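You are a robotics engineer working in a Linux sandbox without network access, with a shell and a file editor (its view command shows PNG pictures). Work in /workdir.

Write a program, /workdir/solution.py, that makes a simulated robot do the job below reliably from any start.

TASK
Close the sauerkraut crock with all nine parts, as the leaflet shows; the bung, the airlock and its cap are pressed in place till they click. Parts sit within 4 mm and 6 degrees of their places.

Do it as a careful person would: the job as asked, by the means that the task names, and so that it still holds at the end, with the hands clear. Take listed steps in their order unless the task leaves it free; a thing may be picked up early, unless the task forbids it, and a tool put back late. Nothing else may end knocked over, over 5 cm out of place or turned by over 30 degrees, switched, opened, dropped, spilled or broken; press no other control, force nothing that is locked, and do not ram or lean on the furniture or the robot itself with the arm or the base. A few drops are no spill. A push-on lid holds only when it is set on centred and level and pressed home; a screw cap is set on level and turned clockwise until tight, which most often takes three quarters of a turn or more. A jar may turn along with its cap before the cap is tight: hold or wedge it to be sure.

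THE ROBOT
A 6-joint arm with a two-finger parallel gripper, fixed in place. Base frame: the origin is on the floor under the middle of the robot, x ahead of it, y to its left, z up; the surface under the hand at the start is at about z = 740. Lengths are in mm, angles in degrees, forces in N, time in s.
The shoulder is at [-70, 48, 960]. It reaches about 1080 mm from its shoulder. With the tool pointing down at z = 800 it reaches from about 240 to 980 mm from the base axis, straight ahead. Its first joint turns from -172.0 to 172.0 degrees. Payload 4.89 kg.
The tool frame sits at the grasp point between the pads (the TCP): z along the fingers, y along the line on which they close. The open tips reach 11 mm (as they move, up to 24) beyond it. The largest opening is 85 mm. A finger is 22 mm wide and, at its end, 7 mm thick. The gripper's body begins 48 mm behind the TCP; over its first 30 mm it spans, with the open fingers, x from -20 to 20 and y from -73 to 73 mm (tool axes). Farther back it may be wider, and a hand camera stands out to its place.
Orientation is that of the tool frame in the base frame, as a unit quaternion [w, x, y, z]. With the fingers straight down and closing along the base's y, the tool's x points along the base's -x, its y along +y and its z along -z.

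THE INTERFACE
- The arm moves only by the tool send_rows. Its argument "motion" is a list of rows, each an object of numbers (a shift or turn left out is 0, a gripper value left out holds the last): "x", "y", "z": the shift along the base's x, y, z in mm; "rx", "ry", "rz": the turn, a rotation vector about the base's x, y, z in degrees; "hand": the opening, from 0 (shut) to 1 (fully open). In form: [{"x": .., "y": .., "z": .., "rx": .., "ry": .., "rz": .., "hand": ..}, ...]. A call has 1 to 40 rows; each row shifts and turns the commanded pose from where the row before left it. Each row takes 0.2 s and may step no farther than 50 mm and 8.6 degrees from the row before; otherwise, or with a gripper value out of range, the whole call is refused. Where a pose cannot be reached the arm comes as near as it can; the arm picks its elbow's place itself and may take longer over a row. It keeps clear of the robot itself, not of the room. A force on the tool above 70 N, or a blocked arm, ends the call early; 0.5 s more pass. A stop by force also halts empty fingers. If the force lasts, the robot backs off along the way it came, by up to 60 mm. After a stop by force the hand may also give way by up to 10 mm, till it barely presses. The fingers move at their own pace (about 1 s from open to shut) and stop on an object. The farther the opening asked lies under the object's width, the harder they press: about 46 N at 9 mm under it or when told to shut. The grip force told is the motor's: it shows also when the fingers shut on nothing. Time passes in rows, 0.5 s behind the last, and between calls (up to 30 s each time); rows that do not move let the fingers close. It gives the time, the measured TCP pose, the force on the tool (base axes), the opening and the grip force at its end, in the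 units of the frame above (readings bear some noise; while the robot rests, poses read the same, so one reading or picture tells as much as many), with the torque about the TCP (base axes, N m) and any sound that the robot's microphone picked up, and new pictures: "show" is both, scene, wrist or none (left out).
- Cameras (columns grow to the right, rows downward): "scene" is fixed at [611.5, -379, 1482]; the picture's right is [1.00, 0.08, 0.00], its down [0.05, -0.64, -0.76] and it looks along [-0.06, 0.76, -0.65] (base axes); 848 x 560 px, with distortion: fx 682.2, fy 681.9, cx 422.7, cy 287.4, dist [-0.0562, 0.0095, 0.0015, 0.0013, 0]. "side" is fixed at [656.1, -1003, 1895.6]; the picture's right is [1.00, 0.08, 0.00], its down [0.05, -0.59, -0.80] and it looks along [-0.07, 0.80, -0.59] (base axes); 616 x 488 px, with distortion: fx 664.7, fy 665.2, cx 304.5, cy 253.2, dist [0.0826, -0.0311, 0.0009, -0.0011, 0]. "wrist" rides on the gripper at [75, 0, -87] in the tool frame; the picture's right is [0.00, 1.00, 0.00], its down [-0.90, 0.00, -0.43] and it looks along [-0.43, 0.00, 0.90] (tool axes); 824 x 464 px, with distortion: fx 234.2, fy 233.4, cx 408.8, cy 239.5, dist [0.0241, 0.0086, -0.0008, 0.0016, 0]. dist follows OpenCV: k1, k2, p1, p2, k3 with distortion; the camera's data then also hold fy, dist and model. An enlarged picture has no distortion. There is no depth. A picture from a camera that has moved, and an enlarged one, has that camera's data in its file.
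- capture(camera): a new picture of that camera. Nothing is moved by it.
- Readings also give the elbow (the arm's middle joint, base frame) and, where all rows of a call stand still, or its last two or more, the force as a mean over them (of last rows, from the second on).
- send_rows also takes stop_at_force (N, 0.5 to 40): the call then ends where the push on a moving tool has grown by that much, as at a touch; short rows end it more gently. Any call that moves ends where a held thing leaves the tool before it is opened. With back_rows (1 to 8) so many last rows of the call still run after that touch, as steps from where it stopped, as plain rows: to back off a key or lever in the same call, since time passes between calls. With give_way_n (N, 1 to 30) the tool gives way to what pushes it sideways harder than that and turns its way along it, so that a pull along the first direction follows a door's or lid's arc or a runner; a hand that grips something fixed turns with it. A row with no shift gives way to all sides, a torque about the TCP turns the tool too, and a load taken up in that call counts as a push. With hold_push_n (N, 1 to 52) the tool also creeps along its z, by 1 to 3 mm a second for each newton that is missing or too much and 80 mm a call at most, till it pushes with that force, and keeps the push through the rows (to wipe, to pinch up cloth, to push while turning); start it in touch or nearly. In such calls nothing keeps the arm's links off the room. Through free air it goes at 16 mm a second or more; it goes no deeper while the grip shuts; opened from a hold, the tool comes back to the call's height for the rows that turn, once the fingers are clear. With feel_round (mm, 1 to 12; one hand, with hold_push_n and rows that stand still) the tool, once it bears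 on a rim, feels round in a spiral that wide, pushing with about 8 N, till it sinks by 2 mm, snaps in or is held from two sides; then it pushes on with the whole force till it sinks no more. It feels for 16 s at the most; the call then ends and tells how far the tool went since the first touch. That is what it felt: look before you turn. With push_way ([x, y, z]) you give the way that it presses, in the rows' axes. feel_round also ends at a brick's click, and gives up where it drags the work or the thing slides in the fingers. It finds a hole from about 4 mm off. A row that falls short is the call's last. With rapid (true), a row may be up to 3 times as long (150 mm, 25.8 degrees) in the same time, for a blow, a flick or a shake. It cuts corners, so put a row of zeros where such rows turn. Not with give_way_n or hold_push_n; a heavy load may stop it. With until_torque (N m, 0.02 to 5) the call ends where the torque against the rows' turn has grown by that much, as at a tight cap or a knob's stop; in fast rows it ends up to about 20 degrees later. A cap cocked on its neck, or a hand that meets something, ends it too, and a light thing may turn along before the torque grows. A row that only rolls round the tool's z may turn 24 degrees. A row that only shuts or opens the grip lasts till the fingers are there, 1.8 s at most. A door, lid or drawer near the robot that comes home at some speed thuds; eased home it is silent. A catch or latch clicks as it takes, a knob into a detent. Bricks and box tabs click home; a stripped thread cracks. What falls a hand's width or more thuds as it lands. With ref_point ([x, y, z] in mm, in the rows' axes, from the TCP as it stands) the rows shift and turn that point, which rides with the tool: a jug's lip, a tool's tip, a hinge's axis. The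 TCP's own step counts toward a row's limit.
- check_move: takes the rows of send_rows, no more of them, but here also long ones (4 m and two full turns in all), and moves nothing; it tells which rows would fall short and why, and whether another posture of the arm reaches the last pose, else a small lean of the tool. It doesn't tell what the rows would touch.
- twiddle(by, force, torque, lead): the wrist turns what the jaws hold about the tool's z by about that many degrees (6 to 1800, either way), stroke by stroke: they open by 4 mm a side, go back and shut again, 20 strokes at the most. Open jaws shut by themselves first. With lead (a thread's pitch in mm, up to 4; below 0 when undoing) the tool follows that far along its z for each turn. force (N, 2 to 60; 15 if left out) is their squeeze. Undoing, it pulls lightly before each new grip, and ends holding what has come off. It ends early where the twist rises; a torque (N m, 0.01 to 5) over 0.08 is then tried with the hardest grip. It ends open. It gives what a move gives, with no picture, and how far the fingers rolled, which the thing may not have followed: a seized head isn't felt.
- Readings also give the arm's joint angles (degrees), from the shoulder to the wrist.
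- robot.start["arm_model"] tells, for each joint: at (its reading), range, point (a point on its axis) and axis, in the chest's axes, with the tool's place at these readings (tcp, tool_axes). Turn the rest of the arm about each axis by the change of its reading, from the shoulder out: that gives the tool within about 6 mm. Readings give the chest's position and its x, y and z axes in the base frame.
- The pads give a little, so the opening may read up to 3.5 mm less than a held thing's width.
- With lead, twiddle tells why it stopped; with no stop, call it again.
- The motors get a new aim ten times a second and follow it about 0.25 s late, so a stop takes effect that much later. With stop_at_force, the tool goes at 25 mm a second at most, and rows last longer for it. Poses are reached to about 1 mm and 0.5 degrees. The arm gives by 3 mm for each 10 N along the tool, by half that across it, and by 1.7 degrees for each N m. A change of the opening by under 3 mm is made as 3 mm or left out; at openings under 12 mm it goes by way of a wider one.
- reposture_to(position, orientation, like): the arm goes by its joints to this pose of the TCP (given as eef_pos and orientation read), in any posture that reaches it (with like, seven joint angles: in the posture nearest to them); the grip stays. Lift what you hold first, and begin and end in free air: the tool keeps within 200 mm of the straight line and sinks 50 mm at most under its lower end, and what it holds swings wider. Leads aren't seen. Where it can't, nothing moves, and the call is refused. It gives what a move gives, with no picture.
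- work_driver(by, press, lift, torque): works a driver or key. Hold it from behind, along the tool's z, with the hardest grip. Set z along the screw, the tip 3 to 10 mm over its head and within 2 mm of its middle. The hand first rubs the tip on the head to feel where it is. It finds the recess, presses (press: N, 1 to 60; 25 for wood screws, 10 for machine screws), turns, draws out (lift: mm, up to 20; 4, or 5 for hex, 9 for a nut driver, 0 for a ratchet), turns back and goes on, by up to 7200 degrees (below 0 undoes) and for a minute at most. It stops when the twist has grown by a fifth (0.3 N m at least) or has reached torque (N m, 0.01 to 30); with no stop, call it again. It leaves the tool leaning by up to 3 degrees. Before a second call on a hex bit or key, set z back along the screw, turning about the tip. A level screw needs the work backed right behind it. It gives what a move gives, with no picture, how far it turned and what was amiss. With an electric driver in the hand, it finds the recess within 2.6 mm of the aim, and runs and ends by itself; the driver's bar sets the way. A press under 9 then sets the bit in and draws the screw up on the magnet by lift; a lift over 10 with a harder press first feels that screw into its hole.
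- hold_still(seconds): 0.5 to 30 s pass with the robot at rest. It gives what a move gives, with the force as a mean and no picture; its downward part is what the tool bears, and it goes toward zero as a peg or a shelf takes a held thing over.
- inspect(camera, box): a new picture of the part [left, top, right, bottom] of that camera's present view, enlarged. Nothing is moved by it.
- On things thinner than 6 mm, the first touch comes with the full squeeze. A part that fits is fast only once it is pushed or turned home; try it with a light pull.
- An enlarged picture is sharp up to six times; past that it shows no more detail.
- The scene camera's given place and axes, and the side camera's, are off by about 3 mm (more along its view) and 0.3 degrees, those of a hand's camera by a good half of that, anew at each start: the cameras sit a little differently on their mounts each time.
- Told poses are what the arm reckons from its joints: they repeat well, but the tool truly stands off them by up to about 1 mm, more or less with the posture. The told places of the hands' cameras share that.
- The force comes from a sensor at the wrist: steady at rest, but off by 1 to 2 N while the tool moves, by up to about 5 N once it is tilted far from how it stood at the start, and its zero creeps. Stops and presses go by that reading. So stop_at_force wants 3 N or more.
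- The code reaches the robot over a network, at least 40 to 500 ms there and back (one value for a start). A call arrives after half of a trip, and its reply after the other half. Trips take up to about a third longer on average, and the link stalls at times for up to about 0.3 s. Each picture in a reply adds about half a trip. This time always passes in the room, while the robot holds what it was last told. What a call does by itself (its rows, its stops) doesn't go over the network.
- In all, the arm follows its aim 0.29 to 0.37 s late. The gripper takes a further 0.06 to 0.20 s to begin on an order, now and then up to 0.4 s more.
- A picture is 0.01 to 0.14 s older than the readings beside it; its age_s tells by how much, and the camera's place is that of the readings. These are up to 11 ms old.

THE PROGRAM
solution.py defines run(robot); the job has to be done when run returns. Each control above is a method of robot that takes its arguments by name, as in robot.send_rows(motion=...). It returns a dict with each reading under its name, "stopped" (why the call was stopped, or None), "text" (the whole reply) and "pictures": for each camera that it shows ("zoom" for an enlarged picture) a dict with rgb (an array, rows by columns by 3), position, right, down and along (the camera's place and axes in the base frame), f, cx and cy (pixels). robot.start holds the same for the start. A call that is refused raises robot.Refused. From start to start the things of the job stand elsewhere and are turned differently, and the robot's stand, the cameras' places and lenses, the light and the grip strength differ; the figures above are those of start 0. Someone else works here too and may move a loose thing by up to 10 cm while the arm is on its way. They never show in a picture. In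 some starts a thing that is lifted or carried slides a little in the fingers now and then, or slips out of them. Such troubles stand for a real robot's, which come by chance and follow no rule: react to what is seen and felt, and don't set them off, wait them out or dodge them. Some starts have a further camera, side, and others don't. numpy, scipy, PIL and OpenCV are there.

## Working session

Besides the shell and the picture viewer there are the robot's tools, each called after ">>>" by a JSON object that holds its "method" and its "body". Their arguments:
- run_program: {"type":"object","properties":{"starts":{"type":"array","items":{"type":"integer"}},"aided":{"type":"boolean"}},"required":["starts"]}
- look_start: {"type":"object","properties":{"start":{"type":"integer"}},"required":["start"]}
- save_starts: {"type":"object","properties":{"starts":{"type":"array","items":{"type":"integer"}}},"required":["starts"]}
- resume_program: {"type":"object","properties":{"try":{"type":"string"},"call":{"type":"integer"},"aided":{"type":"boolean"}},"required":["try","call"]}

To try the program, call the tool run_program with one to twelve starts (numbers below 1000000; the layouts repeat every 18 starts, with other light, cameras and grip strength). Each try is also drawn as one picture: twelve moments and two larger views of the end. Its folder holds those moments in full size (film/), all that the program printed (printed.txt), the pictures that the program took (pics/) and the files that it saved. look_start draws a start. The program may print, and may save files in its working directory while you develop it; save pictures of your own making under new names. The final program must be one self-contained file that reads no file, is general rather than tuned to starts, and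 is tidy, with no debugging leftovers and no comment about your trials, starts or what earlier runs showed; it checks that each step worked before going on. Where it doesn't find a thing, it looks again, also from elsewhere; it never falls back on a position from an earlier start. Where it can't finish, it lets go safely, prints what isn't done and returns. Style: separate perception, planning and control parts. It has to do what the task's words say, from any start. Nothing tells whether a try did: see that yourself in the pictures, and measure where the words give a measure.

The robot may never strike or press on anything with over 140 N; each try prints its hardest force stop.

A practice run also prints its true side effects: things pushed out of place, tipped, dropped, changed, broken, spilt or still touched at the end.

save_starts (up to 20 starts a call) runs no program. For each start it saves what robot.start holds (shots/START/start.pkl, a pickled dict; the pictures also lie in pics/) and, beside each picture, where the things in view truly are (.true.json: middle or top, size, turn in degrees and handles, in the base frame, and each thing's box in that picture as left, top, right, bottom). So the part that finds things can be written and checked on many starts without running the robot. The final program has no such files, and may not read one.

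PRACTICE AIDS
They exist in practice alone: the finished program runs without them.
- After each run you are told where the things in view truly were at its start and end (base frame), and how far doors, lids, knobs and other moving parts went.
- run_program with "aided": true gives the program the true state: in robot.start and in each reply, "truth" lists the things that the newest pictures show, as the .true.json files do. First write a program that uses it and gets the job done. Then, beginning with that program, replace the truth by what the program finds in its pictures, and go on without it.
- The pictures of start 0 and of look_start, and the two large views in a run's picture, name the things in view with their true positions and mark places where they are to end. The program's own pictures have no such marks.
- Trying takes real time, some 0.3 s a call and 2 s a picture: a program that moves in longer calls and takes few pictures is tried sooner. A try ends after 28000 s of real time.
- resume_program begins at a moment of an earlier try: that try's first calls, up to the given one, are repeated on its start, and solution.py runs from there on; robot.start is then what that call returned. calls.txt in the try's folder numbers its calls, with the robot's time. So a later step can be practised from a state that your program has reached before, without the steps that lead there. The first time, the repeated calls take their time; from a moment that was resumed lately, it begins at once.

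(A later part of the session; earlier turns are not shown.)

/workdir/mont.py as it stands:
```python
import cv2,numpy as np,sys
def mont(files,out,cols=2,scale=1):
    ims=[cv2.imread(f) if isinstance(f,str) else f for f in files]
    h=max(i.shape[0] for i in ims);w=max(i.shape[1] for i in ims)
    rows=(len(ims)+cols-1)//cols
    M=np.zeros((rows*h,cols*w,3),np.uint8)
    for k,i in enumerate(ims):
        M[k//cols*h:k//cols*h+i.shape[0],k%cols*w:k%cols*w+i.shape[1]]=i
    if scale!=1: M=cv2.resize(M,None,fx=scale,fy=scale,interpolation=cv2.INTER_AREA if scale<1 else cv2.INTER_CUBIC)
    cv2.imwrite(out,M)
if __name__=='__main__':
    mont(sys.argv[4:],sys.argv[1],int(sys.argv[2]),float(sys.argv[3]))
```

```bash
cd /workdir; cat src/40_find* src/45_eyes* src/50_plan*
```

```text
# ======================================================================================
# Perception: finding things by their colours
# ======================================================================================

@dataclass
class Look:
    """How a thing looks from above: its colour, and the ring or disc that has it at a height over the ground."""
    hue: tuple
    saturation: tuple
    value: tuple
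    radii: tuple = (0, 0)
    height: float = 0.0


ANY_HUE = (-100, 400)
LOOKS = {
    "crock": Look((8, 26), (0.28, 2), (0.2, 0.95), (65, 79), 100),
    "lid": Look((8, 26), (0.4, 2), (0.15, 0.88), (0, 76), 16),
    "plate": Look(ANY_HUE, (-1, 0.18), (0.65, 2), (0, 60), 6),
    "seal": Look((8, 27), (0.5, 2), (0.55, 2), (66, 73), 8),
    "weight": Look((190, 245), (0.1, 2), (0.12, 2), (0, 25), 16),
    "holder": Look((38, 65), (0.12, 0.6), (0.7, 2), (6, 16), 12),
    "cap": Look((-15, 13), (0.25, 2), (0.35, 2), (0, 21), 8),
    "bung": Look(ANY_HUE, (-1, 0.3), (-1, 0.5), (0, 15), 14),
    "airlock": Look(ANY_HUE, (-1, 0.19), (0.55, 2), (0, 19), 20),
    "float": Look((42, 68), (0.3, 2), (0.4, 2), (0, 11), 16),
    "mat": Look((75, 175), (0.12, 2), (0.12, 2)),
    "wood": Look((20, 37), (0.15, 0.7), (0.12, 2)),
    "paper": Look(ANY_HUE, (-1, 0.24), (0.45, 2)),
}


def likeness(view, kind):
    """For each pixel, from 0 to 1, how well it has that kind's colour."""
    look = LOOKS[kind]
    result = 1.0
    for channel, (low, high), soft in zip(view.hsv, (look.hue, look.saturation, look.value), (4, 0.08, 0.1)):
        result = result * np.clip(np.minimum(channel - low, high - channel) / soft + 0.5, 0, 1)
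    return result


class Chart:
    """A grid of points in space, onto which pictures are laid."""

    def __init__(self, pose, low, high, step):
        self.pose, self.low, self.step = pose, np.array(low, float), step
        xs, ys = (np.arange(a, b + step / 2, step) for a, b in zip(low, high))
        self.points = pose.apply(np.stack([*np.meshgrid(xs, ys), np.zeros((len(ys), len(xs)))], axis=-1))

    def drape(self, bodies):
        """Lift the points of a level chart onto the tops of the bodies."""
        for body in bodies:
            cells = np.round((self.pose.local(body.points)[:, 1::-1] - self.low[::-1]) / self.step).astype(int)
            inside = np.all((cells >= 0) & (cells < self.points.shape[:2]), axis=1)
            tops = np.zeros(self.points.shape[:2], np.float32)
            np.maximum.at(tops, tuple(cells[inside].T), body.points[inside, 2])
            self.points[..., 2] = np.maximum(self.points[..., 2], ndimage.grey_closing(tops, int(15 / self.step)))
        return self

    def sample(self, view, values):
        pixels = view.project(self.points)[0].astype(np.float32)
        return cv2.remap(values.astype(np.float32), pixels[..., 0], pixels[..., 1], cv2.INTER_LINEAR)

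    def seen(self, view, others):
        """1 where the view shows the chart's points, else 0."""
        some = self.points[2::4, 2::4]
        mask = view.shows(some.reshape(-1, 3), others).reshape(some.shape[:2]).astype(np.float32)
        return cv2.resize(mask, self.points.shape[1::-1], interpolation=cv2.INTER_NEAREST)

    def ring(self, inner, outer):
        reach = np.arange(-int(outer / self.step), int(outer / self.step) + 1) * self.step
        radius = np.hypot(*np.meshgrid(reach, reach))
        kernel = ((radius >= inner) & (radius <= outer)).astype(np.float32)
        return kernel / kernel.sum()


def work_area(mat, step):
    return Chart(mat.pose, (-720, -450), (720, 330), step)


def find_mat(view):
    """The work board, with its y pointing away from the robot, or None."""
    green = likeness(view, "mat")
    best_share, best_pose = 0.4, None
    for yaw in np.arange(0, 360, 2.0):
        chart = Chart(Pose(turn(Z, yaw), (0, 0, TABLE_HEIGHT + MAT_HEIGHT)), (-900, 250), (900, 1200), 8)
        share = cv2.blur(chart.sample(view, green), (int(MAT_LENGTH / 8), int(MAT_WIDTH / 8)),
                         borderType=cv2.BORDER_CONSTANT)
        peak = np.unravel_index(share.argmax(), share.shape)
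        if share[peak] > best_share:
            best_share, best_pose = share[peak], Pose(chart.pose.R, chart.points[peak] - MAT_HEIGHT * Z)
    if best_pose is None:
        return None
    return fit_body([view], Body(SHAPES["mat"], best_pose), (15, 15, 0), 0, 2, ((30, 6, 30), (10, 2.5, 20))).body


def find_leaflet(views, mat):
    """The leaflet, which leans back from the mat's far edge, or None."""
    chart = Chart(mat.pose @ Pose(turn(X, 90 - LEAFLET_LEAN), (0, MAT_WIDTH / 2 + 10, 0)), (-700, 20), (700, 280), 5)
    paper = sum(chart.sample(view, likeness(view, "paper")).sum(axis=0) for view in views)
    seen = sum(chart.seen(view, ()).sum(axis=0) for view in views)
    share = ndimage.uniform_filter1d(paper / np.maximum(seen, 20), int(LEAFLET_WIDTH / chart.step), mode="constant")
    if share.max() < 0.3:
        return None
    return Body(SHAPES["leaflet"], Pose(mat.pose.R, chart.pose.apply((-700 + chart.step * share.argmax(), 0, 0))))


def spots(views, kind, world, others):
    """Places that look like that kind of thing, as (strength, point), the likeliest first."""
    look = LOOKS[kind]
    chart = work_area(world.fixed["mat"], 3).drape(
        [world.fixed["mat"]] + [world.loose[name] for name in ("crock", *world.seated) if kind != "crock"])
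    chart.points[..., 2] += look.height
    inner, outer = look.radii
    own = chart.ring(inner, outer)
    around = chart.ring(outer + 9, outer + 24) if inner < 20 else chart.ring(0, inner - 25)
    total, weight = 0.0, 0.5
    for view in views:
        seen = chart.seen(view, others)
        colour = chart.sample(view, likeness(view, kind)) * seen
        total = total + cv2.filter2D(colour, -1, own) - 1.2 * cv2.filter2D(colour, -1, around)
        weight = weight + cv2.filter2D(seen, -1, own)
    response = total / weight
    found = []
    while len(found) < 3 and response.max() > max(0.08, 0.45 * found[0][0] if found else 0):
        peak = np.unravel_index(response.argmax(), response.shape)
        found.append((float(response[peak]), chart.points[peak]))
        response[np.linalg.norm(chart.points - chart.points[peak], axis=2) < 1.5 * SHAPES[kind].radius] = 0
    return found


def attitudes(kind):
    """The ways in which that kind of thing may come to rest."""
    if kind == "weight":
        return [turn(Z, yaw) for yaw in range(0, 360, 20)]
    found = [np.eye(3)]
    if kind in ("cap", "bung", "float"):
        found.append(turn(X, 180))
    if kind == "cap":
        found += [turn(heading(way), 22) for way in range(0, 360, 60)]
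    if kind in ("airlock", "float", "bung"):
        found += [turn(heading(way), 75 if kind == "bung" else 90) for way in range(0, 360, 24)]
    return found


def recognise(views, kind, middle, others, stages):
    """Fit a thing whose middle lies near a point, whichever way it is turned."""
    shape = SHAPES["bowl" if kind == "crock" else kind]
    spin = 0 if shape.is_round else 10
    reach = float(np.clip(shape.radius / 3.5, 9, 20))
    tries = [fit_body(views, Body(shape, Pose(axes, middle - axes @ shape.middle)), reach / 2, 8, spin,
                      ((reach, reach / 6, 24), (reach / 2, reach / 9, 8)), others) for axes in attitudes(kind)]
    tries.sort(key=lambda fit: -fit.score)
    best = max((fit_body(views, fit.body, 3, 5, spin / 2, stages, others) for fit in tries[:4]),
               key=lambda fit: fit.score)
    if kind == "crock":
        handles = max((fit_body(views, Body(SHAPES["handles"], best.body.pose @ Pose(turn(Z, yaw))), 0.5, 0.2, 5,
                                COARSE, [best.body, *others]) for yaw in range(0, 180, 10)), key=lambda fit: fit.score)
        yaw = bearing(best.body.pose.R.T @ handles.body.pose.R[:, 0])
        best.body = Body(SHAPES["crock"], best.body.pose @ Pose(turn(Z, yaw)))
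    return best


def find(views, kind, world, others):
    """The best fit of that kind of thing anywhere in the work area, or None."""
    best, best_merit = None, 0.0
    for strength, point in spots(views, kind, world, others):
        middle = point + min(0, SHAPES[kind].middle[2] + 4 - LOOKS[kind].height) * Z
        fit = recognise(views, kind, middle, others, ROUGH)
        if fit.score * (0.5 + strength) > best_merit:
            best, best_merit = fit, fit.score * (0.5 + strength)
    return best


# ======================================================================================
# Perception: taking pictures
# ======================================================================================

class Eyes:
    """Takes enlarged pictures, and knows how the cameras sit on their mounts."""

    def __init__(self, robot, arm, kinematics):
        self.robot, self.arm, self.kinematics = robot, arm, kinematics
        self.whole = {camera: View(camera, robot.start["pictures"][camera]) for camera in ("scene", "wrist")}
        self.wrist_in_tool = arm.tool.inverse() @ self.whole["wrist"].told
        self.mounts = {"scene": Pose(), "wrist": Pose()}

    def picture(self, camera, points=None, slack=0.3):
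        """A picture that is just wide enough to show the points, or all that the camera sees."""
        whole = self.whole[camera]
        size = np.array(whole.rgb.shape[1::-1])
        low, high = np.zeros(2), size
        if points is not None:
            if camera == "wrist":
                whole.pose = self.arm.tool @ self.wrist_in_tool
            pixels = whole.project(points)[0]
            low, high = np.clip(pixels.min(axis=0) - 3, 0, size - 24), np.clip(pixels.max(axis=0) + 3, 24, size)
            spare = np.maximum(size / 7 - (high - low), 0) / 2
            low, high = np.maximum(low - spare, 0), np.minimum(high + spare, size)
        reply = self.robot.inspect(camera=camera, box=[int(round(value)) for value in (*low, *high)])
        blockers = self.kinematics.bodies(self.arm.tool, self.arm.opening)[:1 if camera == "wrist" else None]
        return View(camera, reply["pictures"]["zoom"], self.mounts[camera], blockers, slack)

    def close_up(self, camera, bodies, margin, slack=0.3):
        points = np.vstack([body.points[::3] for body in bodies])
        return self.picture(camera, np.vstack([points + margin * way for way in (X, -X, Y, -Y)]), slack)

    def correct(self, camera, change, views):
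        """Move a camera by a change given in the base frame, for the views (of one place) and all later ones."""
        self.mounts[camera] = views[0].told.inverse() @ change @ views[0].pose
        for view in views:
            view.pose = view.told @ self.mounts[camera]

    def calibrate_wrist(self):
        """Find how the wrist camera sits on the hand, from where it sees the open fingers."""
        pads = Body(Shape(pad_boxes(self.arm.opening), round_about_z=False), self.arm.tool)
        view = self.close_up("wrist", [pads], 4, slack=0.01)
        view.blockers = []
        fit = fit_body([view], pads, 2.0, 0, 0, ((5, 0.6, 40), (1.5, 0.25, 12)))
        if fit.score > 0.3:
            self.correct("wrist", pads.pose @ fit.body.pose.inverse(), [view])
        return fit.score > 0.3


# ======================================================================================
# Planning
# ======================================================================================

CARRY_ROOM = 18.0
LEVEL_APPROACH = 190.0      # the last stretch of a path is never lower than its goal
PICK_HOVER, PLACE_HOVER = 60.0, 26.0
SIGHT = turn(Y, -15) @ Z


def between(start, goal, share):
    return Pose(twist(np.r_[0, 0, 0, np.radians(rotvec(goal.R @ start.R.T)) * share]).R @ start.R,
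                start.p + share * (goal.p - start.p))


def cheapest(options, extra_cost):
    """The best (cost, item) of options, given as (least cost, item); extra_cost is asked as seldom as possible."""
    best = (math.inf, None)
    for cost, item in sorted(options, key=lambda option: option[0]):
        if cost >= best[0]:
            break
        total = cost + extra_cost(item)
        if total < best[0]:
            best = (total, item)
    return best


@dataclass
class Handle:
    """A place to take a part by, in the part's frame; the fingers close along y, turned by `spin` about z."""
    width: float
    floors: tuple           # heights that the finger tips may reach down to, the best first
    top: float
    centre: tuple = (0, 0)
    spins: tuple = (0,)
    cost: float = 0.0


HANDLES = {
    "crock": [Handle(17, (87,), 104, (0, 72), (0, 180))],
    "plate": [Handle(16, (12, 17), 34)],
    "weight": [Handle(12, (20, 23), 34, (0, 33), (0, 180)), Handle(35, (20, 23), 34, (0, 33), (90, 270), 0.6)],
    "seal": [Handle(8.5, (5.2,), 11, (0, 69.4), (0, 180))],
    "lid": [Handle(44, (19.5,), 37)],
    "bung": [Handle(30, (14, 13, 9, 5), 24)],
    "airlock": [Handle(36, (32, 40, 24), 68)],
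    "float": [Handle(21, (22, 18, 14, 11), 34)],
    "cap": [Handle(43, (2.5, 4.5, 1.5), 12)],
}


@dataclass
class Grip:
    pose: Pose              # of the tool, in the part's frame
    width: float
    cost: float


@functools.lru_cache(maxsize=None)
def grips(kind):
    """All ways to hold that kind of part, with the fingers pitched about the line on which they close."""
    found = []
    for handle in HANDLES[kind]:
        for spin, (rank, floor), pitch, sink in itertools.product(
                handle.spins, enumerate(handle.floors), (0, 12, -12, 24, -24, 35, -35, 45, -45, 55, -55, -70, -85),
                (5, 1)):
            sine, cosine = abs(math.sin(math.radians(pitch))), math.cos(math.radians(pitch))
            height = floor + sink * cosine + PAD_HALF_WIDTH * sine
            edge = (PAD_HALF_WIDTH - 1) / max(sine, 0.3)
            contact = min(handle.top - height, edge) + min(sink / cosine, edge)
            if contact < 4.5 or (sink < 5 and abs(pitch) < 30):
                continue
            axes = turn(Z, spin) @ turn(Y, pitch) @ FINGERS_DOWN
            pose = Pose(axes, np.r_[handle.centre, height] - (tip_reach(handle.width) - sink) * axes[:, 2])
            found.append(Grip(pose, handle.width, handle.cost + 0.3 * rank + 12 / contact + abs(pitch) / 60))
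    return found


def release_height(name, grip):
    """How high over its seat a part is let go: the float goes deeper into the airlock than the fingers can follow."""
    if name != "float":
        return 0.0
    lowest = min(grip.pose.apply(pad.hull())[:, 2].min() for pad in pad_boxes(grip.width))
    return SEATS["float"].entry - lowest + 2.0


@dataclass
class Station:
    """A tool pose at which a part is taken or let go, how the hand gets there, and how wide it is open."""
    tool: Pose
    way: np.ndarray         # from the station back to free air
    opening: float

    def above(self, distance):
        return self.tool.shifted(self.way * distance)


def spun(pose, shape):
    """The poses that look the same as this one; the first has its y level."""
    if not shape.is_round:
        return [pose]
    side = unit(np.cross(Z, pose.axis) + 1e-3 * Y)
    axes = np.column_stack([np.cross(side, pose.axis), side, pose.axis])
    axes = Rotation.from_matrix(axes).as_matrix()
    return [Pose(axes @ turn(Z, spin), pose.p) for spin in range(0, 360, 15)]


class Planner:
    """Chooses tool poses and paths that are within reach and clear of things."""

    def __init__(self, world, kinematics, scene_eye):
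        self.world, self.kinematics, self.scene_eye = world, kinematics, scene_eye

    def room(self, tool, opening, obstacles, held=None, enough=25.0):
        """The least spare distance from the arm, and from what it holds, to the obstacles."""
        points, need = self.kinematics.points(tool, opening)
        if held is not None:
            points = np.vstack([points, tool.apply(held.points)])
            need = np.r_[need, np.zeros(len(points) - len(need))]
        return min([enough] + [float(np.min(body.distance(points, need + enough) - need)) for body in obstacles])

    def route(self, start, goal, opening, obstacles, held=None):
        """The lowest clear path between two tool poses. `held` is a body in the tool's frame."""
        angles = [self.kinematics.wrist_angles(pose) for pose in (start, goal)]
        ends = [(pose.p, self.room(pose, opening, obstacles, held)) for pose in (start, goal)]

        def is_clear(pose):
            need = min(CARRY_ROOM, *(room - 2 + 0.12 * length(pose.p - end) for end, room in ends))
            return self.kinematics.reaches(pose, 0.3) and self.room(pose, opening, obstacles, held) >= need

        count = int(max(length(goal.p - start.p) / 35, np.abs(angles[1] - angles[0]).max() / 6)) + 1
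        shares = np.linspace(0, 1, count + 1)
        for height in np.arange(min(start.p[2], goal.p[2]), TABLE_HEIGHT + 480, 25):
            for ramp in (1e-6, 0.2):
                path = []
                for share in shares[1:-1] if ramp > 0.1 else shares:
                    position = start.p + share * (goal.p - start.p)
                    wanted = max(height, goal.p[2] - max(0, length((goal.p - position)[:2]) - LEVEL_APPROACH))
                    position[2] += max(0, wanted - position[2]) * min(1, max(min(share, 1 - share), 1e-6) / ramp)
                    path.append(self.kinematics.pose(position, angles[0] + share * (angles[1] - angles[0])))
                path = [start, *path, goal]
                path = [between(a, b, share) for a, b in zip(path, path[1:])
                        for share in np.linspace(0, 1, int(length(b.p - a.p) / 40) + 2)[1:]]
                if all(is_clear(pose) for pose in path):
                    return path
        raise Trouble("no clear way for the arm")

    def viewpoint(self, target, distance, now, taste=lambda tool: 0.0, hiders=()):
        """A tool pose from which the wrist camera has a free view of a point."""
        joints = self.kinematics.joints(now)
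        options = []
        for lean, way in [(0, 0), *itertools.product((15, 30, 45, 60), range(0, 360, 30))]:
            for spin in range(0, 360, 15):
                axes = turn(heading(way), lean) @ turn(Z, spin) @ FINGERS_DOWN
                tool = Pose(axes, target - axes @ (distance * SIGHT + CAMERA_PLACE))
                if self.kinematics.reaches(tool):
                    travel = np.abs(self.kinematics.joints(tool) - joints).max()
                    options.append((lean / 30 + travel / 200 + taste(tool), tool))

        def extra_cost(tool):
            if self.room(tool, FULL_OPENING, self.world.bodies()) < CARRY_ROOM:
                return math.inf
            return 3.0 * any(body.hides(tool.apply(CAMERA_PLACE), target[None])[0] for body in hiders)

        tool = cheapest(options, extra_cost)[1]
        if tool is None:
            raise Trouble("no place to look from")
        return tool

    def _options(self, tools, ways, hover, near, most_lean):
        """The stations within reach, each with what its lean and the turn of the wrist cost."""
        roll = self.kinematics.joints(near)[5]
        options = []
        for tool, way in zip(tools, ways):
            lean = angle_between(tool.axis, -Z)
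            if lean < most_lean and all(self.kinematics.reaches(tool.shifted(way * up)) for up in (0, hover)):
                joints = self.kinematics.joints(tool)
                cost = (lean / 40) ** 2 + abs(joints[5] - roll) / 500 + (abs(joints[4] - 90) / 70) ** 2
                options.append((cost, Station(tool, way, 0.0)))
        return options

    def _crowding(self, station, width, gaps, hover, close, others):
        """Give a station the widest gap for its fingers that there is room for, and tell what is left to fear.

        The hand may come right up to the `close` bodies, and should stay well off the others.
        """
        if self.room(station.tool, width, close[1:], enough=1) < -0.3:
            return math.inf
        best = math.inf
        for rank, gap in enumerate(gaps):
            opening = min(width + gap, FULL_OPENING)
            if best > 0.6 * rank and self.room(station.tool, opening, close, enough=1) >= -0.3:
                room = min(self.room(station.above(up), opening, others, enough=9) for up in (0, 20, hover))
                cost = 0.6 * rank + 2.5 * (1 - room / 9) ** 2 if room > 0 else math.inf
                if cost < best:
                    best, station.opening = cost, opening
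        return best

    def pick(self, name, grip, near, body=None):
        """The best station for taking a part with a grip, as (cost, station)."""
        body = body or self.world.loose[name]
        tools = [pose @ grip.pose for pose in spun(body.pose, body.shape)]
        ways = [body.pose.axis if body.tilt < 40 else unit(Z - tool.R[2, 1] * tool.R[:, 1]) for tool in tools]
        under = ["table", "mat"] + (["crock", *self.world.seated] if self.world.is_on_crock(name) else [])
        close = [body] + [{**self.world.fixed, **self.world.loose}[other] for other in under if other != name]
        others = self.world.bodies(name, *under)
        return cheapest(self._options(tools, ways, PICK_HOVER, near, 62),
                        lambda station: self._crowding(station, grip.width, (18, 9), PICK_HOVER, close, others))

    def place(self, name, grip, near):
        """The best station for putting a part home that is held with a grip, as (cost, station)."""
        shape = SHAPES[kind_of(name)]
        seats = [pose for seat in self.world.seats(name) for pose in spun(seat, shape)]
        hover = SEATS[kind_of(name)].entry + PLACE_HOVER
        raised = release_height(name, grip)
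        options = self._options([seat @ along_axis(raised) @ grip.pose for seat in seats],
                                [seat.axis for seat in seats], hover + 45, near, 92)
        assembly = [self.world.loose[other] for other in ("crock", *self.world.seated)]
        others = self.world.bodies(name, "crock", *self.world.seated)

        def extra_cost(station):
            part = Body(shape, station.tool @ grip.pose.inverse())
            cost = self._crowding(station, grip.width, (9,), hover, [part] + assembly, others)
            if cost < math.inf:
                tool = station.above(hover - raised)
                marks = np.vstack([part.points[::7] + station.way * (hover - raised), part.points[::7]])
                hidden = [body.hides(self.scene_eye, marks) for body in self.kinematics.bodies(tool, grip.width)]
                cost += 2.0 * np.any(hidden, axis=0).mean()
            return cost

        return cheapest(options, extra_cost)

    def transfer(self, name, near):
        """The grip and the station for taking a part, such that it can also be put home."""
        stations = {}

        def extra_cost(grip):
            cost, stations[id(grip)] = self.pick(name, grip, near)
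            return cost + self.place(name, grip, stations[id(grip)].tool)[0] if cost < math.inf else cost

        grip = cheapest([(grip.cost, grip) for grip in grips(kind_of(name))], extra_cost)[1]
        if grip is None:
            raise Trouble("no grip suits both its place and its seat")
        return grip, stations[id(grip)]
```

```bash
cd /workdir; cat src/60_control* src/70_job* x_log.py x_truth.py build.py dev.py show.py
```

```text
# ======================================================================================
# Control
# ======================================================================================

class Arm:
    """Sends moves to the robot and keeps its latest readings."""

    def __init__(self, robot):
        self.robot = robot
        self.clicks = 0
        self._note(robot.start)

    def _note(self, reply):
        w, x, y, z = reply["orientation"]
        self.tool = Pose(Rotation.from_quat([x, y, z, w]).as_matrix(), reply["eef_pos"])
        self.opening = reply["grip_width"]
        self.force = np.array(reply.get("mean force", reply["ft_force"]))
        self.stopped = reply["stopped"] or next((key for key in reply if key.startswith("out of reach")), None)
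        self.clicks += "click" in reply["text"].lower()

    def _send(self, rows, **options):
        for first in range(0, len(rows), 40):
            self._note(self.robot.send_rows(motion=rows[first:first + 40], **options))
            if self.stopped:
                return False
        return True

    def _rows(self, poses, pace):
        rows, last = [], self.tool
        for pose in poses:
            shift, spin = pose.p - last.p, rotvec(pose.R @ last.R.T)
            count = math.ceil(max(length(shift) / pace, length(spin) / min(8.0, pace / 3), 1e-6))
            rows += [dict(zip(("x", "y", "z", "rx", "ry", "rz"), (np.r_[shift, spin] / count).tolist()))] * count
            last = pose
        return rows

    def move(self, poses, pace=45.0, rest=3):
        """Move through free air, by `pace` mm a row at most."""
        if not self._send(self._rows(poses, pace) + [{"x": 0}] * rest):
            raise Trouble(self.stopped)

    def settle_at(self, pose, tolerance=0.3):
        """Make small moves till the joints' friction no longer keeps the tool off a pose."""
        for _ in range(4):
            if length(pose.p - self.tool.p) > tolerance:
                self.move([pose], 5, rest=2)

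    def feel(self, pose, force, pace):
        """Move toward a pose, but stop at a touch; tell whether the way was free."""
        if self._send(self._rows([pose], pace), stop_at_force=force):
            return True
        if "as much as was asked" not in self.stopped:
            raise Trouble(self.stopped)
        return False

    def push(self, way, force, seconds, **options):
        """Press along a direction with a steady force."""
        self._send([{"x": 0}] * round(5 * seconds), hold_push_n=force, push_way=unit(way).tolist(), **options)

    def set_opening(self, opening, rest=1):
        self._send([{"hand": float(np.clip(opening / FULL_OPENING, 0, 1))}] + [{"x": 0}] * rest)


# ======================================================================================
# The job
# ======================================================================================

SURE = 0.33                 # the least score of a fit that is believed
SQUEEZE = {"crock": 10, "plate": 10, "weight": 10, "seal": 6, "lid": 10, "bung": 8, "airlock": 6, "float": 5, "cap": 5}


class Job:
    def __init__(self, robot):
        self.world = World()
        self.arm = Arm(robot)
        self.kinematics = Kinematics(robot.start)
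        self.eyes = Eyes(robot, self.arm, self.kinematics)
        self.planner = Planner(self.world, self.kinematics, self.eyes.whole["scene"].pose.p)
        self.held = None    # the name of the part in the hand
        self.grip = None

    def go(self, tool):
        carried = self.held and Body(SHAPES[kind_of(self.held)], self.grip.pose.inverse())
        obstacles = self.world.bodies(self.held)
        self.arm.move(self.planner.route(self.arm.tool, tool, self.arm.opening, obstacles, carried))

    def hiders(self, *without):
        return self.world.bodies("table", "mat", *without)

    # ---- looking ----

    def overviews(self):
        """Pictures of the whole work area, from four places over the mat."""
        mat, views = self.world.fixed["mat"].pose, []
        unknown = Body(Shape([box((-750, -450, 0), (750, 400, 290))]), mat)
        stops = sorted((-330, -110, 110, 330), reverse=bool(mat.local(self.arm.tool.p)[0] > 0))
        for i, along in enumerate(stops):
            tool = self.planner.viewpoint(mat.apply((along, -55, 0)), 480, self.arm.tool,
                                          lambda tool: 9 * (1 - abs(tool.R[:, 1] @ mat.R[:, 0])))
            self.arm.move(self.planner.route(self.arm.tool, tool, self.arm.opening, [unknown]))
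            if i == 1:
                self.eyes.calibrate_wrist()
            for near, far in ((-310, -60), (-60, 200)):
                views.append(self.eyes.picture("wrist", mat.apply([(along, near, 0), (along, far, 0)]), 0.8))
            along = stops[i - 2] * 1.15
            views.append(self.eyes.picture("scene", mat.apply(
                [(along + a, b, 0) for a in (-140, 140) for b in (-300, 190)]), 1.5))
        return views

    def survey(self):
        world = self.world
        whole = self.eyes.picture("scene")
        world.fixed["mat"] = find_mat(whole)
        views = self.overviews()
        wrist = [view for view in views if view.camera == "wrist"]
        scene = [view for view in views if view.camera == "scene"]
        for view in wrist:
            view.pose = view.told @ self.eyes.mounts["wrist"]
        stages = ((14, 3, 30), (5, 1.2, 12), (2, 0.7, 1))
        mat = world.fixed["mat"] = fit_body(wrist, world.fixed["mat"], (6, 6, 0), 0, 1, stages).body
        seen = fit_body(scene, mat, (6, 6, 2), 0.2, 0.3, stages).body
        self.eyes.correct("scene", mat.pose @ seen.pose.inverse(), scene)
        world.fixed["leaflet"] = find_leaflet(views, mat)
        self.identify(views)

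    def identify(self, views):
        for name in ("crock", "lid", "plate", "seal", "weight 1", "weight 2", "holder", "cap", "bung", "airlock",
                     "float"):
            fit = find(views, kind_of(name), self.world, self.hiders())
            if fit is not None:
                self.world.loose[name] = fit.body

    def study(self, name):
        """Take a close look at a loose thing, and give the views that show it."""
        body = self.world.loose[name]
        distance = max(200, 2.6 * body.shape.radius)

        def taste(tool):
            sight = tool.R @ SIGHT
            return 12 * abs(abs(sight @ body.pose.axis) - 0.65) if body.tilt > 50 else 0.0

        self.go(self.planner.viewpoint(body.middle, distance, self.arm.tool, taste, self.hiders(name)))
        views = [self.eyes.close_up("wrist", [body], 16), self.eyes.close_up("scene", [body], 16, 1.2)]
        fit = recognise(views, kind_of(name), body.middle, self.hiders(name), COARSE[1:] + FINE)
        if fit.score < SURE:
            raise Trouble("it isn't where it was")
        self.world.loose[name] = fit.body
        return views

    def study_crock(self):
        views = self.study("crock")
        crock, first = self.world.loose["crock"], views[0].pose.p
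        self.go(self.planner.viewpoint(crock.middle + 30 * Z, 260, self.arm.tool,
                                       lambda tool: -length(tool.apply(CAMERA_PLACE) - first) / 60))
        views.append(self.eyes.close_up("wrist", [crock], 8))
        fit = fit_body(views, crock, 2, 2, 2, FINE, self.hiders("crock"))
        self.world.loose["crock"] = fit.body
        self.eyes.correct("scene", Pose(p=-fit.shifts[views[1]]), views[1:2])

    def see_assembly(self, name, part):
        """Pictures of a part over or in its seat; the crock's place is brought up to date from them."""
        support = SEATS[kind_of(name)].support
        base = self.world.loose[support]
        top = Body(SHAPES["cap"], base.pose @ along_axis(base.shape.height - 16))
        shown = [part, top if support in ("lid", "bung") else base]
        views = [self.eyes.close_up("wrist", shown, 7, 0.05), self.eyes.close_up("scene", shown, 9, 0.6)]
        hiders = self.hiders(name, support) + [part]
        fit = fit_body(views, base, (2, 2, 0.8), 0.7, 0 if base.shape.is_round else 0.5, COARSE[1:] + FINE, hiders)
        if fit.score < SURE:
            raise Trouble("the crock isn't where it was")
        self.world.shift_crock(Pose(p=fit.body.middle - base.middle))
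        self.world.loose[support] = fit.body
        if views[1] in fit.shifts:
            self.eyes.correct("scene", Pose(p=-fit.shifts[views[1]]), views[1:])
        views[1].slack = 0.25
        return views

    # ---- handling ----

    def take(self, name):
        views = self.study(name)
        grip, station = self.planner.transfer(name, self.arm.tool)
        self.go(station.above(PICK_HOVER))
        body = self.world.loose[name]
        views.append(self.eyes.close_up("wrist", [body], 8, 0.1))
        fit = fit_body(views, body, 2, 3, 0 if body.shape.is_round else 2, FINE, self.hiders(name))
        if fit.scores.get(views[-1], 0) < SURE:
            raise Trouble("it has moved")
        self.world.loose[name] = fit.body
        station.tool = fit.body.pose @ body.pose.inverse() @ station.tool
        self.arm.set_opening(station.opening)
        self.arm.move([station.above(PICK_HOVER - 10), station.above(40)], 15, rest=1)
        self.arm.feel(station.tool, 6, 4)
        if length(self.arm.tool.p - station.tool.p) > 3:
            raise Trouble("the fingers met something")
        self.arm.settle_at(station.tool, 0.6)
        self.arm.set_opening(grip.width - SQUEEZE[kind_of(name)], rest=2)
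        pose = fit.body.pose.inverse() @ self.arm.tool
        self.held, self.grip = name, Grip(pose.shifted(pose.R[:, 1] * ((station.tool.p - self.arm.tool.p) @ self.arm.tool.R[:, 1])), grip.width, 0)
        self.arm.move([station.above(10)], 5, rest=0)
        self.arm.move([station.above(45)], 15, rest=0)

    def line_up(self, name):
        """Bring the held part over its seat, and give the station that puts it home."""
        seat = SEATS[kind_of(name)]
        hover = seat.entry + PLACE_HOVER - release_height(name, self.grip)
        station = self.planner.place(name, self.grip, self.arm.tool)[1]
        if station is None:
            raise Trouble("it can't be put home as it is held")
        self.go(station.above(hover))
        for _ in range(3):
            part = Body(SHAPES[kind_of(name)], self.arm.tool @ self.grip.pose.inverse())
            views = self.see_assembly(name, part)
            fit = fit_body(views, part, (3, 1, 3), (2.5, 6), 0 if part.shape.is_round else 2,
                           COARSE[1:] + FINE, self.hiders(name), self.arm.tool.R) if False else fit_body(
                views, part, 2.5, 4, 0 if part.shape.is_round else 2, COARSE[1:] + FINE, self.hiders(name))
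            if fit.score < SURE:
                raise Trouble("it isn't in the fingers as it was taken")
            self.grip.pose = fit.body.pose.inverse() @ self.arm.tool
            home = min(self.world.seats(name), key=lambda pose: length(rotvec(pose.R @ fit.body.pose.R.T)))
            if part.shape.is_round:
                home = Pose(swing(fit.body.pose.axis, home.axis) @ fit.body.pose.R, home.p)
            station.tool, station.way = home @ along_axis(release_height(name, self.grip)) @ self.grip.pose, home.axis
            goal = station.above(hover)
            if length(goal.p - self.arm.tool.p) < 3 and length(rotvec(goal.R @ self.arm.tool.R.T)) < 2.5:
                break
            self.arm.move([goal], 10)
        return station

    def put(self, name):
        arm, seat = self.arm, SEATS[kind_of(name)]
        station = self.line_up(name)
        raised = release_height(name, self.grip)
        start = station.above(seat.entry - raised + 3)
        arm.move([start], 8, rest=2)
        arm.settle_at(start)
        if seat.entry - raised > 25:
            arm.feel(station.above(8), 4, 2.5)
        arm.feel(station.above(0 if raised else -6), 4, 1)
        if seat.clicks:
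            arm.push(-station.way, 30, 3)
        arm.set_opening(station.opening)
        self.world.loose[name] = Body(SHAPES[kind_of(name)], station.above(-raised) @ self.grip.pose.inverse())
        self.held = None
        arm.move([station.above(20)], 6, rest=0)
        arm.move([station.above(seat.entry - raised + PLACE_HOVER + 35)], 20, rest=0)
        arm.set_opening(FULL_OPENING)

    def check(self, name):
        part = self.world.loose[name]
        views = self.see_assembly(name, part)
        fit = fit_body(views, part, 2.5, 3, 0 if part.shape.is_round else 2, COARSE[1:] + FINE, self.hiders(name))
        self.world.loose[name] = fit.body
        return self.world.misplacement(name), fit.score

    def run(self):
        self.survey()
        self.study_crock()
        for name in ORDER:
            self.take(name)
            self.put(name)
            self.check(name)
            self.world.seated.append(name)


def run(robot):
    Job(robot).run()
# ---- development hooks ----
import pickle, time, traceback
LOG=dict(views=[],fits=[],events=[],snaps=[]); _T0=time.process_time(); _ROBOT=None; _CALL=[0]; _DEPTH=[0]; _TRUTH={}
_TXT=open('log.txt','w')
NAMES={'sauerkraut crock':'crock','press plate':'plate','half-moon weight':'weight','crock seal':'seal','crock lid':'lid','rubber bung':'bung','airlock':'airlock','airlock float':'float','airlock cap':'cap'}
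np.set_printoptions(precision=1,suppress=True,linewidth=200)
def say(*a):
    _TXT.write(' '.join(f'{x:.2f}' if isinstance(x,(float,np.floating)) else str(x) for x in a)+'\n'); _TXT.flush()
def _pp(p): return (p.R,p.p)
def _db(b):
    for k,s in SHAPES.items():
        if s is b.shape: return (k,_pp(b.pose))
    return ([('R',s.outline,_pp(s.pose)) if isinstance(s,Round) else ('P',s.outline,s.bottom,s.top,_pp(s.pose)) for s in b.shape.solids],_pp(b.pose))
def _kind(b): d=_db(b)[0]; return d if isinstance(d,str) else 'other'
class _Spy:
    def __init__(s,r): s.r=r; s.start=r.start; s.Refused=r.Refused
    def __getattr__(s,n):
        def f(**k):
            r=getattr(s.r,n)(**k); _CALL[0]+=1
            if r.get('truth'): _TRUTH['last']=r['truth']
            if n=='send_rows':
                m=k['motion']; tot=np.array([sum(x.get(c,0) for x in m) for c in 'xyz']); o={a:(np.round(b,2) if a=='push_way' else b) for a,b in k.items() if a!='motion'}
                extra={a:b for a,b in r.items() if a not in s.start and a not in('mean force','mean torque','truth') and a[:6]!='joints'}
                say(f'   #{_CALL[0]} t{r["time"]} rows',len(m),tot,'hand %.1f'%(m[0]['hand']*85) if 'hand' in m[0] else '',o or '','->',np.array(r['eef_pos']),'F',np.array(r.get('mean force',r['ft_force'])),'w',r['grip_width'],r['finger_force'],(r['stopped'] or '')[:75].replace('the force on the tool changed by as much as was asked; the','TOUCH'),extra or '')
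            return r
        return f
_picture=Eyes.picture
def _pic(self,camera,points=None,slack=0.3):
    v=_picture(self,camera,points,slack); v.id=len(LOG['views']); T=v.told
    LOG['views'].append(dict(cam=camera,call=_CALL[0],tool=_pp(self.arm.tool),w=self.arm.opening,pose=_pp(v.pose),slack=slack,jpg=cv2.imencode('.jpg',v.rgb,[1,97,cv2.IMWRITE_JPEG_SAMPLING_FACTOR,cv2.IMWRITE_JPEG_SAMPLING_FACTOR_444])[1],truth=_TRUTH.pop('last',None),pic=dict(f=v.f,cx=v.centre[0],cy=v.centre[1],position=T.p,right=T.R[:,0],down=T.R[:,1],along=T.R[:,2])))
    return v
Eyes.picture=_pic
def _wrapfit(fn,name):
    def g(views,*a,**k):
        vs=[(v.id,_pp(v.pose),v.slack) for v in views]
        _DEPTH[0]+=1
        try: f=fn(views,*a,**k)
        finally: _DEPTH[0]-=1
        if _DEPTH[0]==0 and f is not None:
            def enc(x): return ('B',_db(x)) if isinstance(x,Body) else ('L',[_db(y) for y in x]) if isinstance(x,list) and x and isinstance(x[0],Body) else ('W',None) if isinstance(x,World) else ('V',x)
            LOG['fits'].append(dict(fn=name,views=vs,args=[enc(x) for x in a],kw={q:enc(x) for q,x in k.items()},out=_db(f.body),score=f.score))
            d=''
            if isinstance(a[0],Body): d=f'moved {f.body.middle-a[0].middle} {length(rotvec(f.body.pose.R@a[0].pose.R.T)):.1f}deg'
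            say(f'  fit{len(LOG["fits"])-1}',name,_kind(f.body),'v',[v[0] for v in vs] if len(vs)<6 else len(vs),f.score,[round(s,2) for s in f.scores.values()][:5],'mid',f.body.middle,'tilt %.1f yaw %.1f'%(f.body.tilt,bearing(f.body.pose.R[:,0])),d)
        return f
    return g
fit_body=_wrapfit(fit_body,'fit_body'); recognise=_wrapfit(recognise,'recognise'); find=_wrapfit(find,'find')
def _trace(cls,n):
    fn=getattr(cls,n)
    def g(self,*a,**k):
        say(f'{n}',*[x for x in a if isinstance(x,str)],f'[call {_CALL[0]}, cpu {time.process_time()-_T0:.0f}]')
        if cls is Job: LOG['snaps'].append(dict(fn=n,args=[x for x in a if isinstance(x,str)],call=_CALL[0],tool=_pp(self.arm.tool),fixed={q:_db(b) for q,b in self.world.fixed.items() if b},loose={q:_db(b) for q,b in self.world.loose.items()},seated=list(self.world.seated),mounts={q:_pp(m) for q,m in self.eyes.mounts.items()},held=self.held,grip=self.grip and (_pp(self.grip.pose),self.grip.width)))
        try: r=fn(self,*a,**k)
        except Trouble as e: say('TROUBLE in',n,e); raise
        if n=='transfer': g_,s=r; say('   grip pitch %.0f'%angle_between(g_.pose.axis,-Z),'w',g_.width,'p',g_.pose.p,'lean %.0f'%angle_between(s.tool.axis,-Z),'open',s.opening)
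        elif n in('check','is_home'): say('   =>',r,np.array(self.world.misplacement(a[0])) if a[0] in self.world.loose else '')
        return r
    setattr(cls,n,g)
for _n,_f in list(vars(Job).items()):
    if callable(_f) and _n not in('__init__','go','hiders','run','see_assembly') and not _n.startswith('_'): _trace(Job,_n)
_trace(Planner,'transfer')
def run(robot):
    LOG['start']={k:v for k,v in robot.start.items() if k!='pictures'}
    try: Job(_Spy(robot)).run()
    except Exception as e: say(traceback.format_exc()); print('EXC',repr(e))
    finally: say('end cpu',time.process_time()-_T0); pickle.dump(LOG,open('log.pkl','wb'))
def _identify(self,views):
    T={}
    for t in self.arm.robot.start['truth']+[t for v in LOG['views'] for t in (v['truth'] or [])]:
        n=NAMES.get(t['name'])
        if n=='weight': n='weight 1' if 'weight 1' not in T or length(np.subtract(T['weight 1']['centre'],t['centre']))<5 else 'weight 2'
        if n: T[n]=t
    for n,t in T.items():
        self.world.loose[n]=recognise(views,kind_of(n),np.array(t['centre']),self.hiders(),ROUGH).body
    self.world.fixed['holder']=Body(SHAPES['holder'],self.world.fixed['mat'].pose@Pose(p=(391,-34,12)))
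Job.identify=_identify
"""python3 build.py [extra files...]  -> solution.py = src/*.py + extras (dev hooks)"""
import glob,sys
txt=''.join(open(f).read().rstrip('\n')+'\n\n\n' for f in sorted(glob.glob('/workdir/src/*.py'))+sys.argv[1:]).rstrip('\n')+'\n'
open('/workdir/solution.py','w').write(txt); compile(txt,'solution.py','exec'); print(len(txt.splitlines()),'lines')
import glob,pickle,json,time,sys
for f in sorted(glob.glob('/workdir/src/*.py')):
    exec(compile(open(f).read(),f,'exec'))
from mont import mont
np.set_printoptions(precision=2,suppress=True,linewidth=160)
def draw(view,bodies,others=(),size=500,crop=True,col=(0,255,255),gain=True):
    im=view.rgb[:,:,::-1].astype(np.float32)
    if gain: im=255*(im/255)**0.7
    im=im.astype(np.uint8).copy()
    b=bodies[0]; c,d=view.project(b.middle); h=1.2*b.shape.radius*view.f/d*np.linalg.norm(b.middle-view.pose.p)/d if crop else None
    if crop:
        s=size/(2*h); M=np.array([[s,0,size/2-s*c[0]],[0,s,size/2-s*c[1]]]); im=cv2.warpAffine(im,M,(size,size),flags=cv2.INTER_LINEAR)
    else: M=np.eye(3)[:2]
    for b in bodies:
        P,_,_,w=b.shape.edges(b.pose.local(view.pose.p),b.shape.radius/14); P=b.pose.apply(P)
        ok=view.shows(P,[o for o in others if o is not b]); px=view.project(P)[0]@M[:,:2].T+M[:,2]
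        for p,ww in zip(px[ok],w[ok]): cv2.circle(im,(int(p[0]*16),int(p[1]*16)),14,col if ww>.7 else (255,0,255),-1,cv2.LINE_AA,4)
    return im
def undist(p):
    K=np.array([[p['f'],0,p['cx']],[0,p['fy'],p['cy']],[0,0,1]]); K2=K.copy(); K2[1,1]=p['f']
    return dict(p,rgb=cv2.undistort(p['rgb'],K,np.array(p['dist']),None,K2))
def toolof(r): q=r['orientation']; return Pose(Rotation.from_quat([*q[1:],q[0]]).as_matrix(),r['eef_pos'])
def survey_log(i):
    D=pickle.load(open(glob.glob(f'runs/00[678]_start{i}/log.pkl')[0],'rb')); K=Kinematics(D['start']); V={}
    for l in D['log']:
        tool=Pose(*l['tool']); v=View(l['cam'],l['pic'],None,K.bodies(tool,l['w'])[:1 if l['cam']=='wrist' else None]); v.tool=tool; v.w=l['w']; V.setdefault(l['tag'],[]).append(v)
    T={}
    for t in json.load(open(f'shots/{i}/pics/000_scene.true.json'))['things']+[t for L in D['truth'] for t in L]:
        n={'sauerkraut crock':'crock','press plate':'plate','half-moon weight':'weight','crock seal':'seal','crock lid':'lid','rubber bung':'bung','airlock':'airlock','airlock float':'float','airlock cap':'cap'}.get(t['name'],t['name'])
        if n=='weight': n='weight 1' if 'weight 1' not in T or length(np.subtract(T['weight 1']['centre'],t['centre']))<5 else 'weight 2'
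        T[n]=t
    return V,T,K,D
def pad_mount(v):
    bl,sl=v.blockers,v.slack; v.blockers=[]; v.slack=0.01
    f=fit_body([v],Body(Shape(pad_boxes(v.w),False),v.tool),2.0,0,0,((5,0.6,40),(1.5,0.25,12))); v.blockers,v.slack=bl,sl
    return v.told.inverse()@v.tool@f.body.pose.inverse()@v.told
def mkbody(d):
    k,p=d
    if isinstance(k,str): return Body(SHAPES[k],Pose(*p))
    return Body(Shape([Round(s[1],Pose(*s[2])) if s[0]=='R' else Prism(s[1],s[2],s[3],Pose(*s[4])) for s in k],False),Pose(*p))
class Run:
    def __init__(s,name):
        s.dir=sorted(glob.glob(f'/workdir/runs/{name}*'))[-1] if not name.startswith('runs') else name
        s.L=pickle.load(open(s.dir+'/log.pkl','rb')); s.K=Kinematics(s.L['start']); s.fits=s.L['fits']
    def view(s,i,pose=None,slack=None):
        l=s.L['views'][i]; tool=Pose(*l['tool'])
        v=View(l['cam'],dict(l['pic'],rgb=cv2.imdecode(l['jpg'],1)),None,s.K.bodies(tool,l['w'])[:1 if l['cam']=='wrist' else None],slack or l['slack'])
        v.pose=Pose(*(pose or l['pose'])); v.tool=tool; v.id=i; v.w=l['w']; return v
    def fit(s,i):
        f=s.fits[i]; dec=lambda x: mkbody(x[1]) if x[0]=='B' else [mkbody(y) for y in x[1]] if x[0]=='L' else x[1]
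        return [s.view(*v) for v in f['views']],[dec(x) for x in f['args']],{k:dec(x) for k,x in f['kw'].items()},mkbody(f['out'])
    def others(s,i):
        _,a,k,_=s.fit(i); return next((x for x in [*a,*k.values()] if isinstance(x,list) and x and isinstance(x[0],Body)),[])
    def show(s,i,size=420,body=None):
        V,a,k,b=s.fit(i); o=s.others(i); b=body or b
        return [draw(v,[b],o,size) for v in V if v.shows(b.points[::20]).any()]
from dev import *
r=Run(sys.argv[1]); ims=[i for n in sys.argv[3:] for i in r.show(int(n),int(sys.argv[2]))]
mont(ims,'v/a.png',min(len(ims),1600//int(sys.argv[2])))
```

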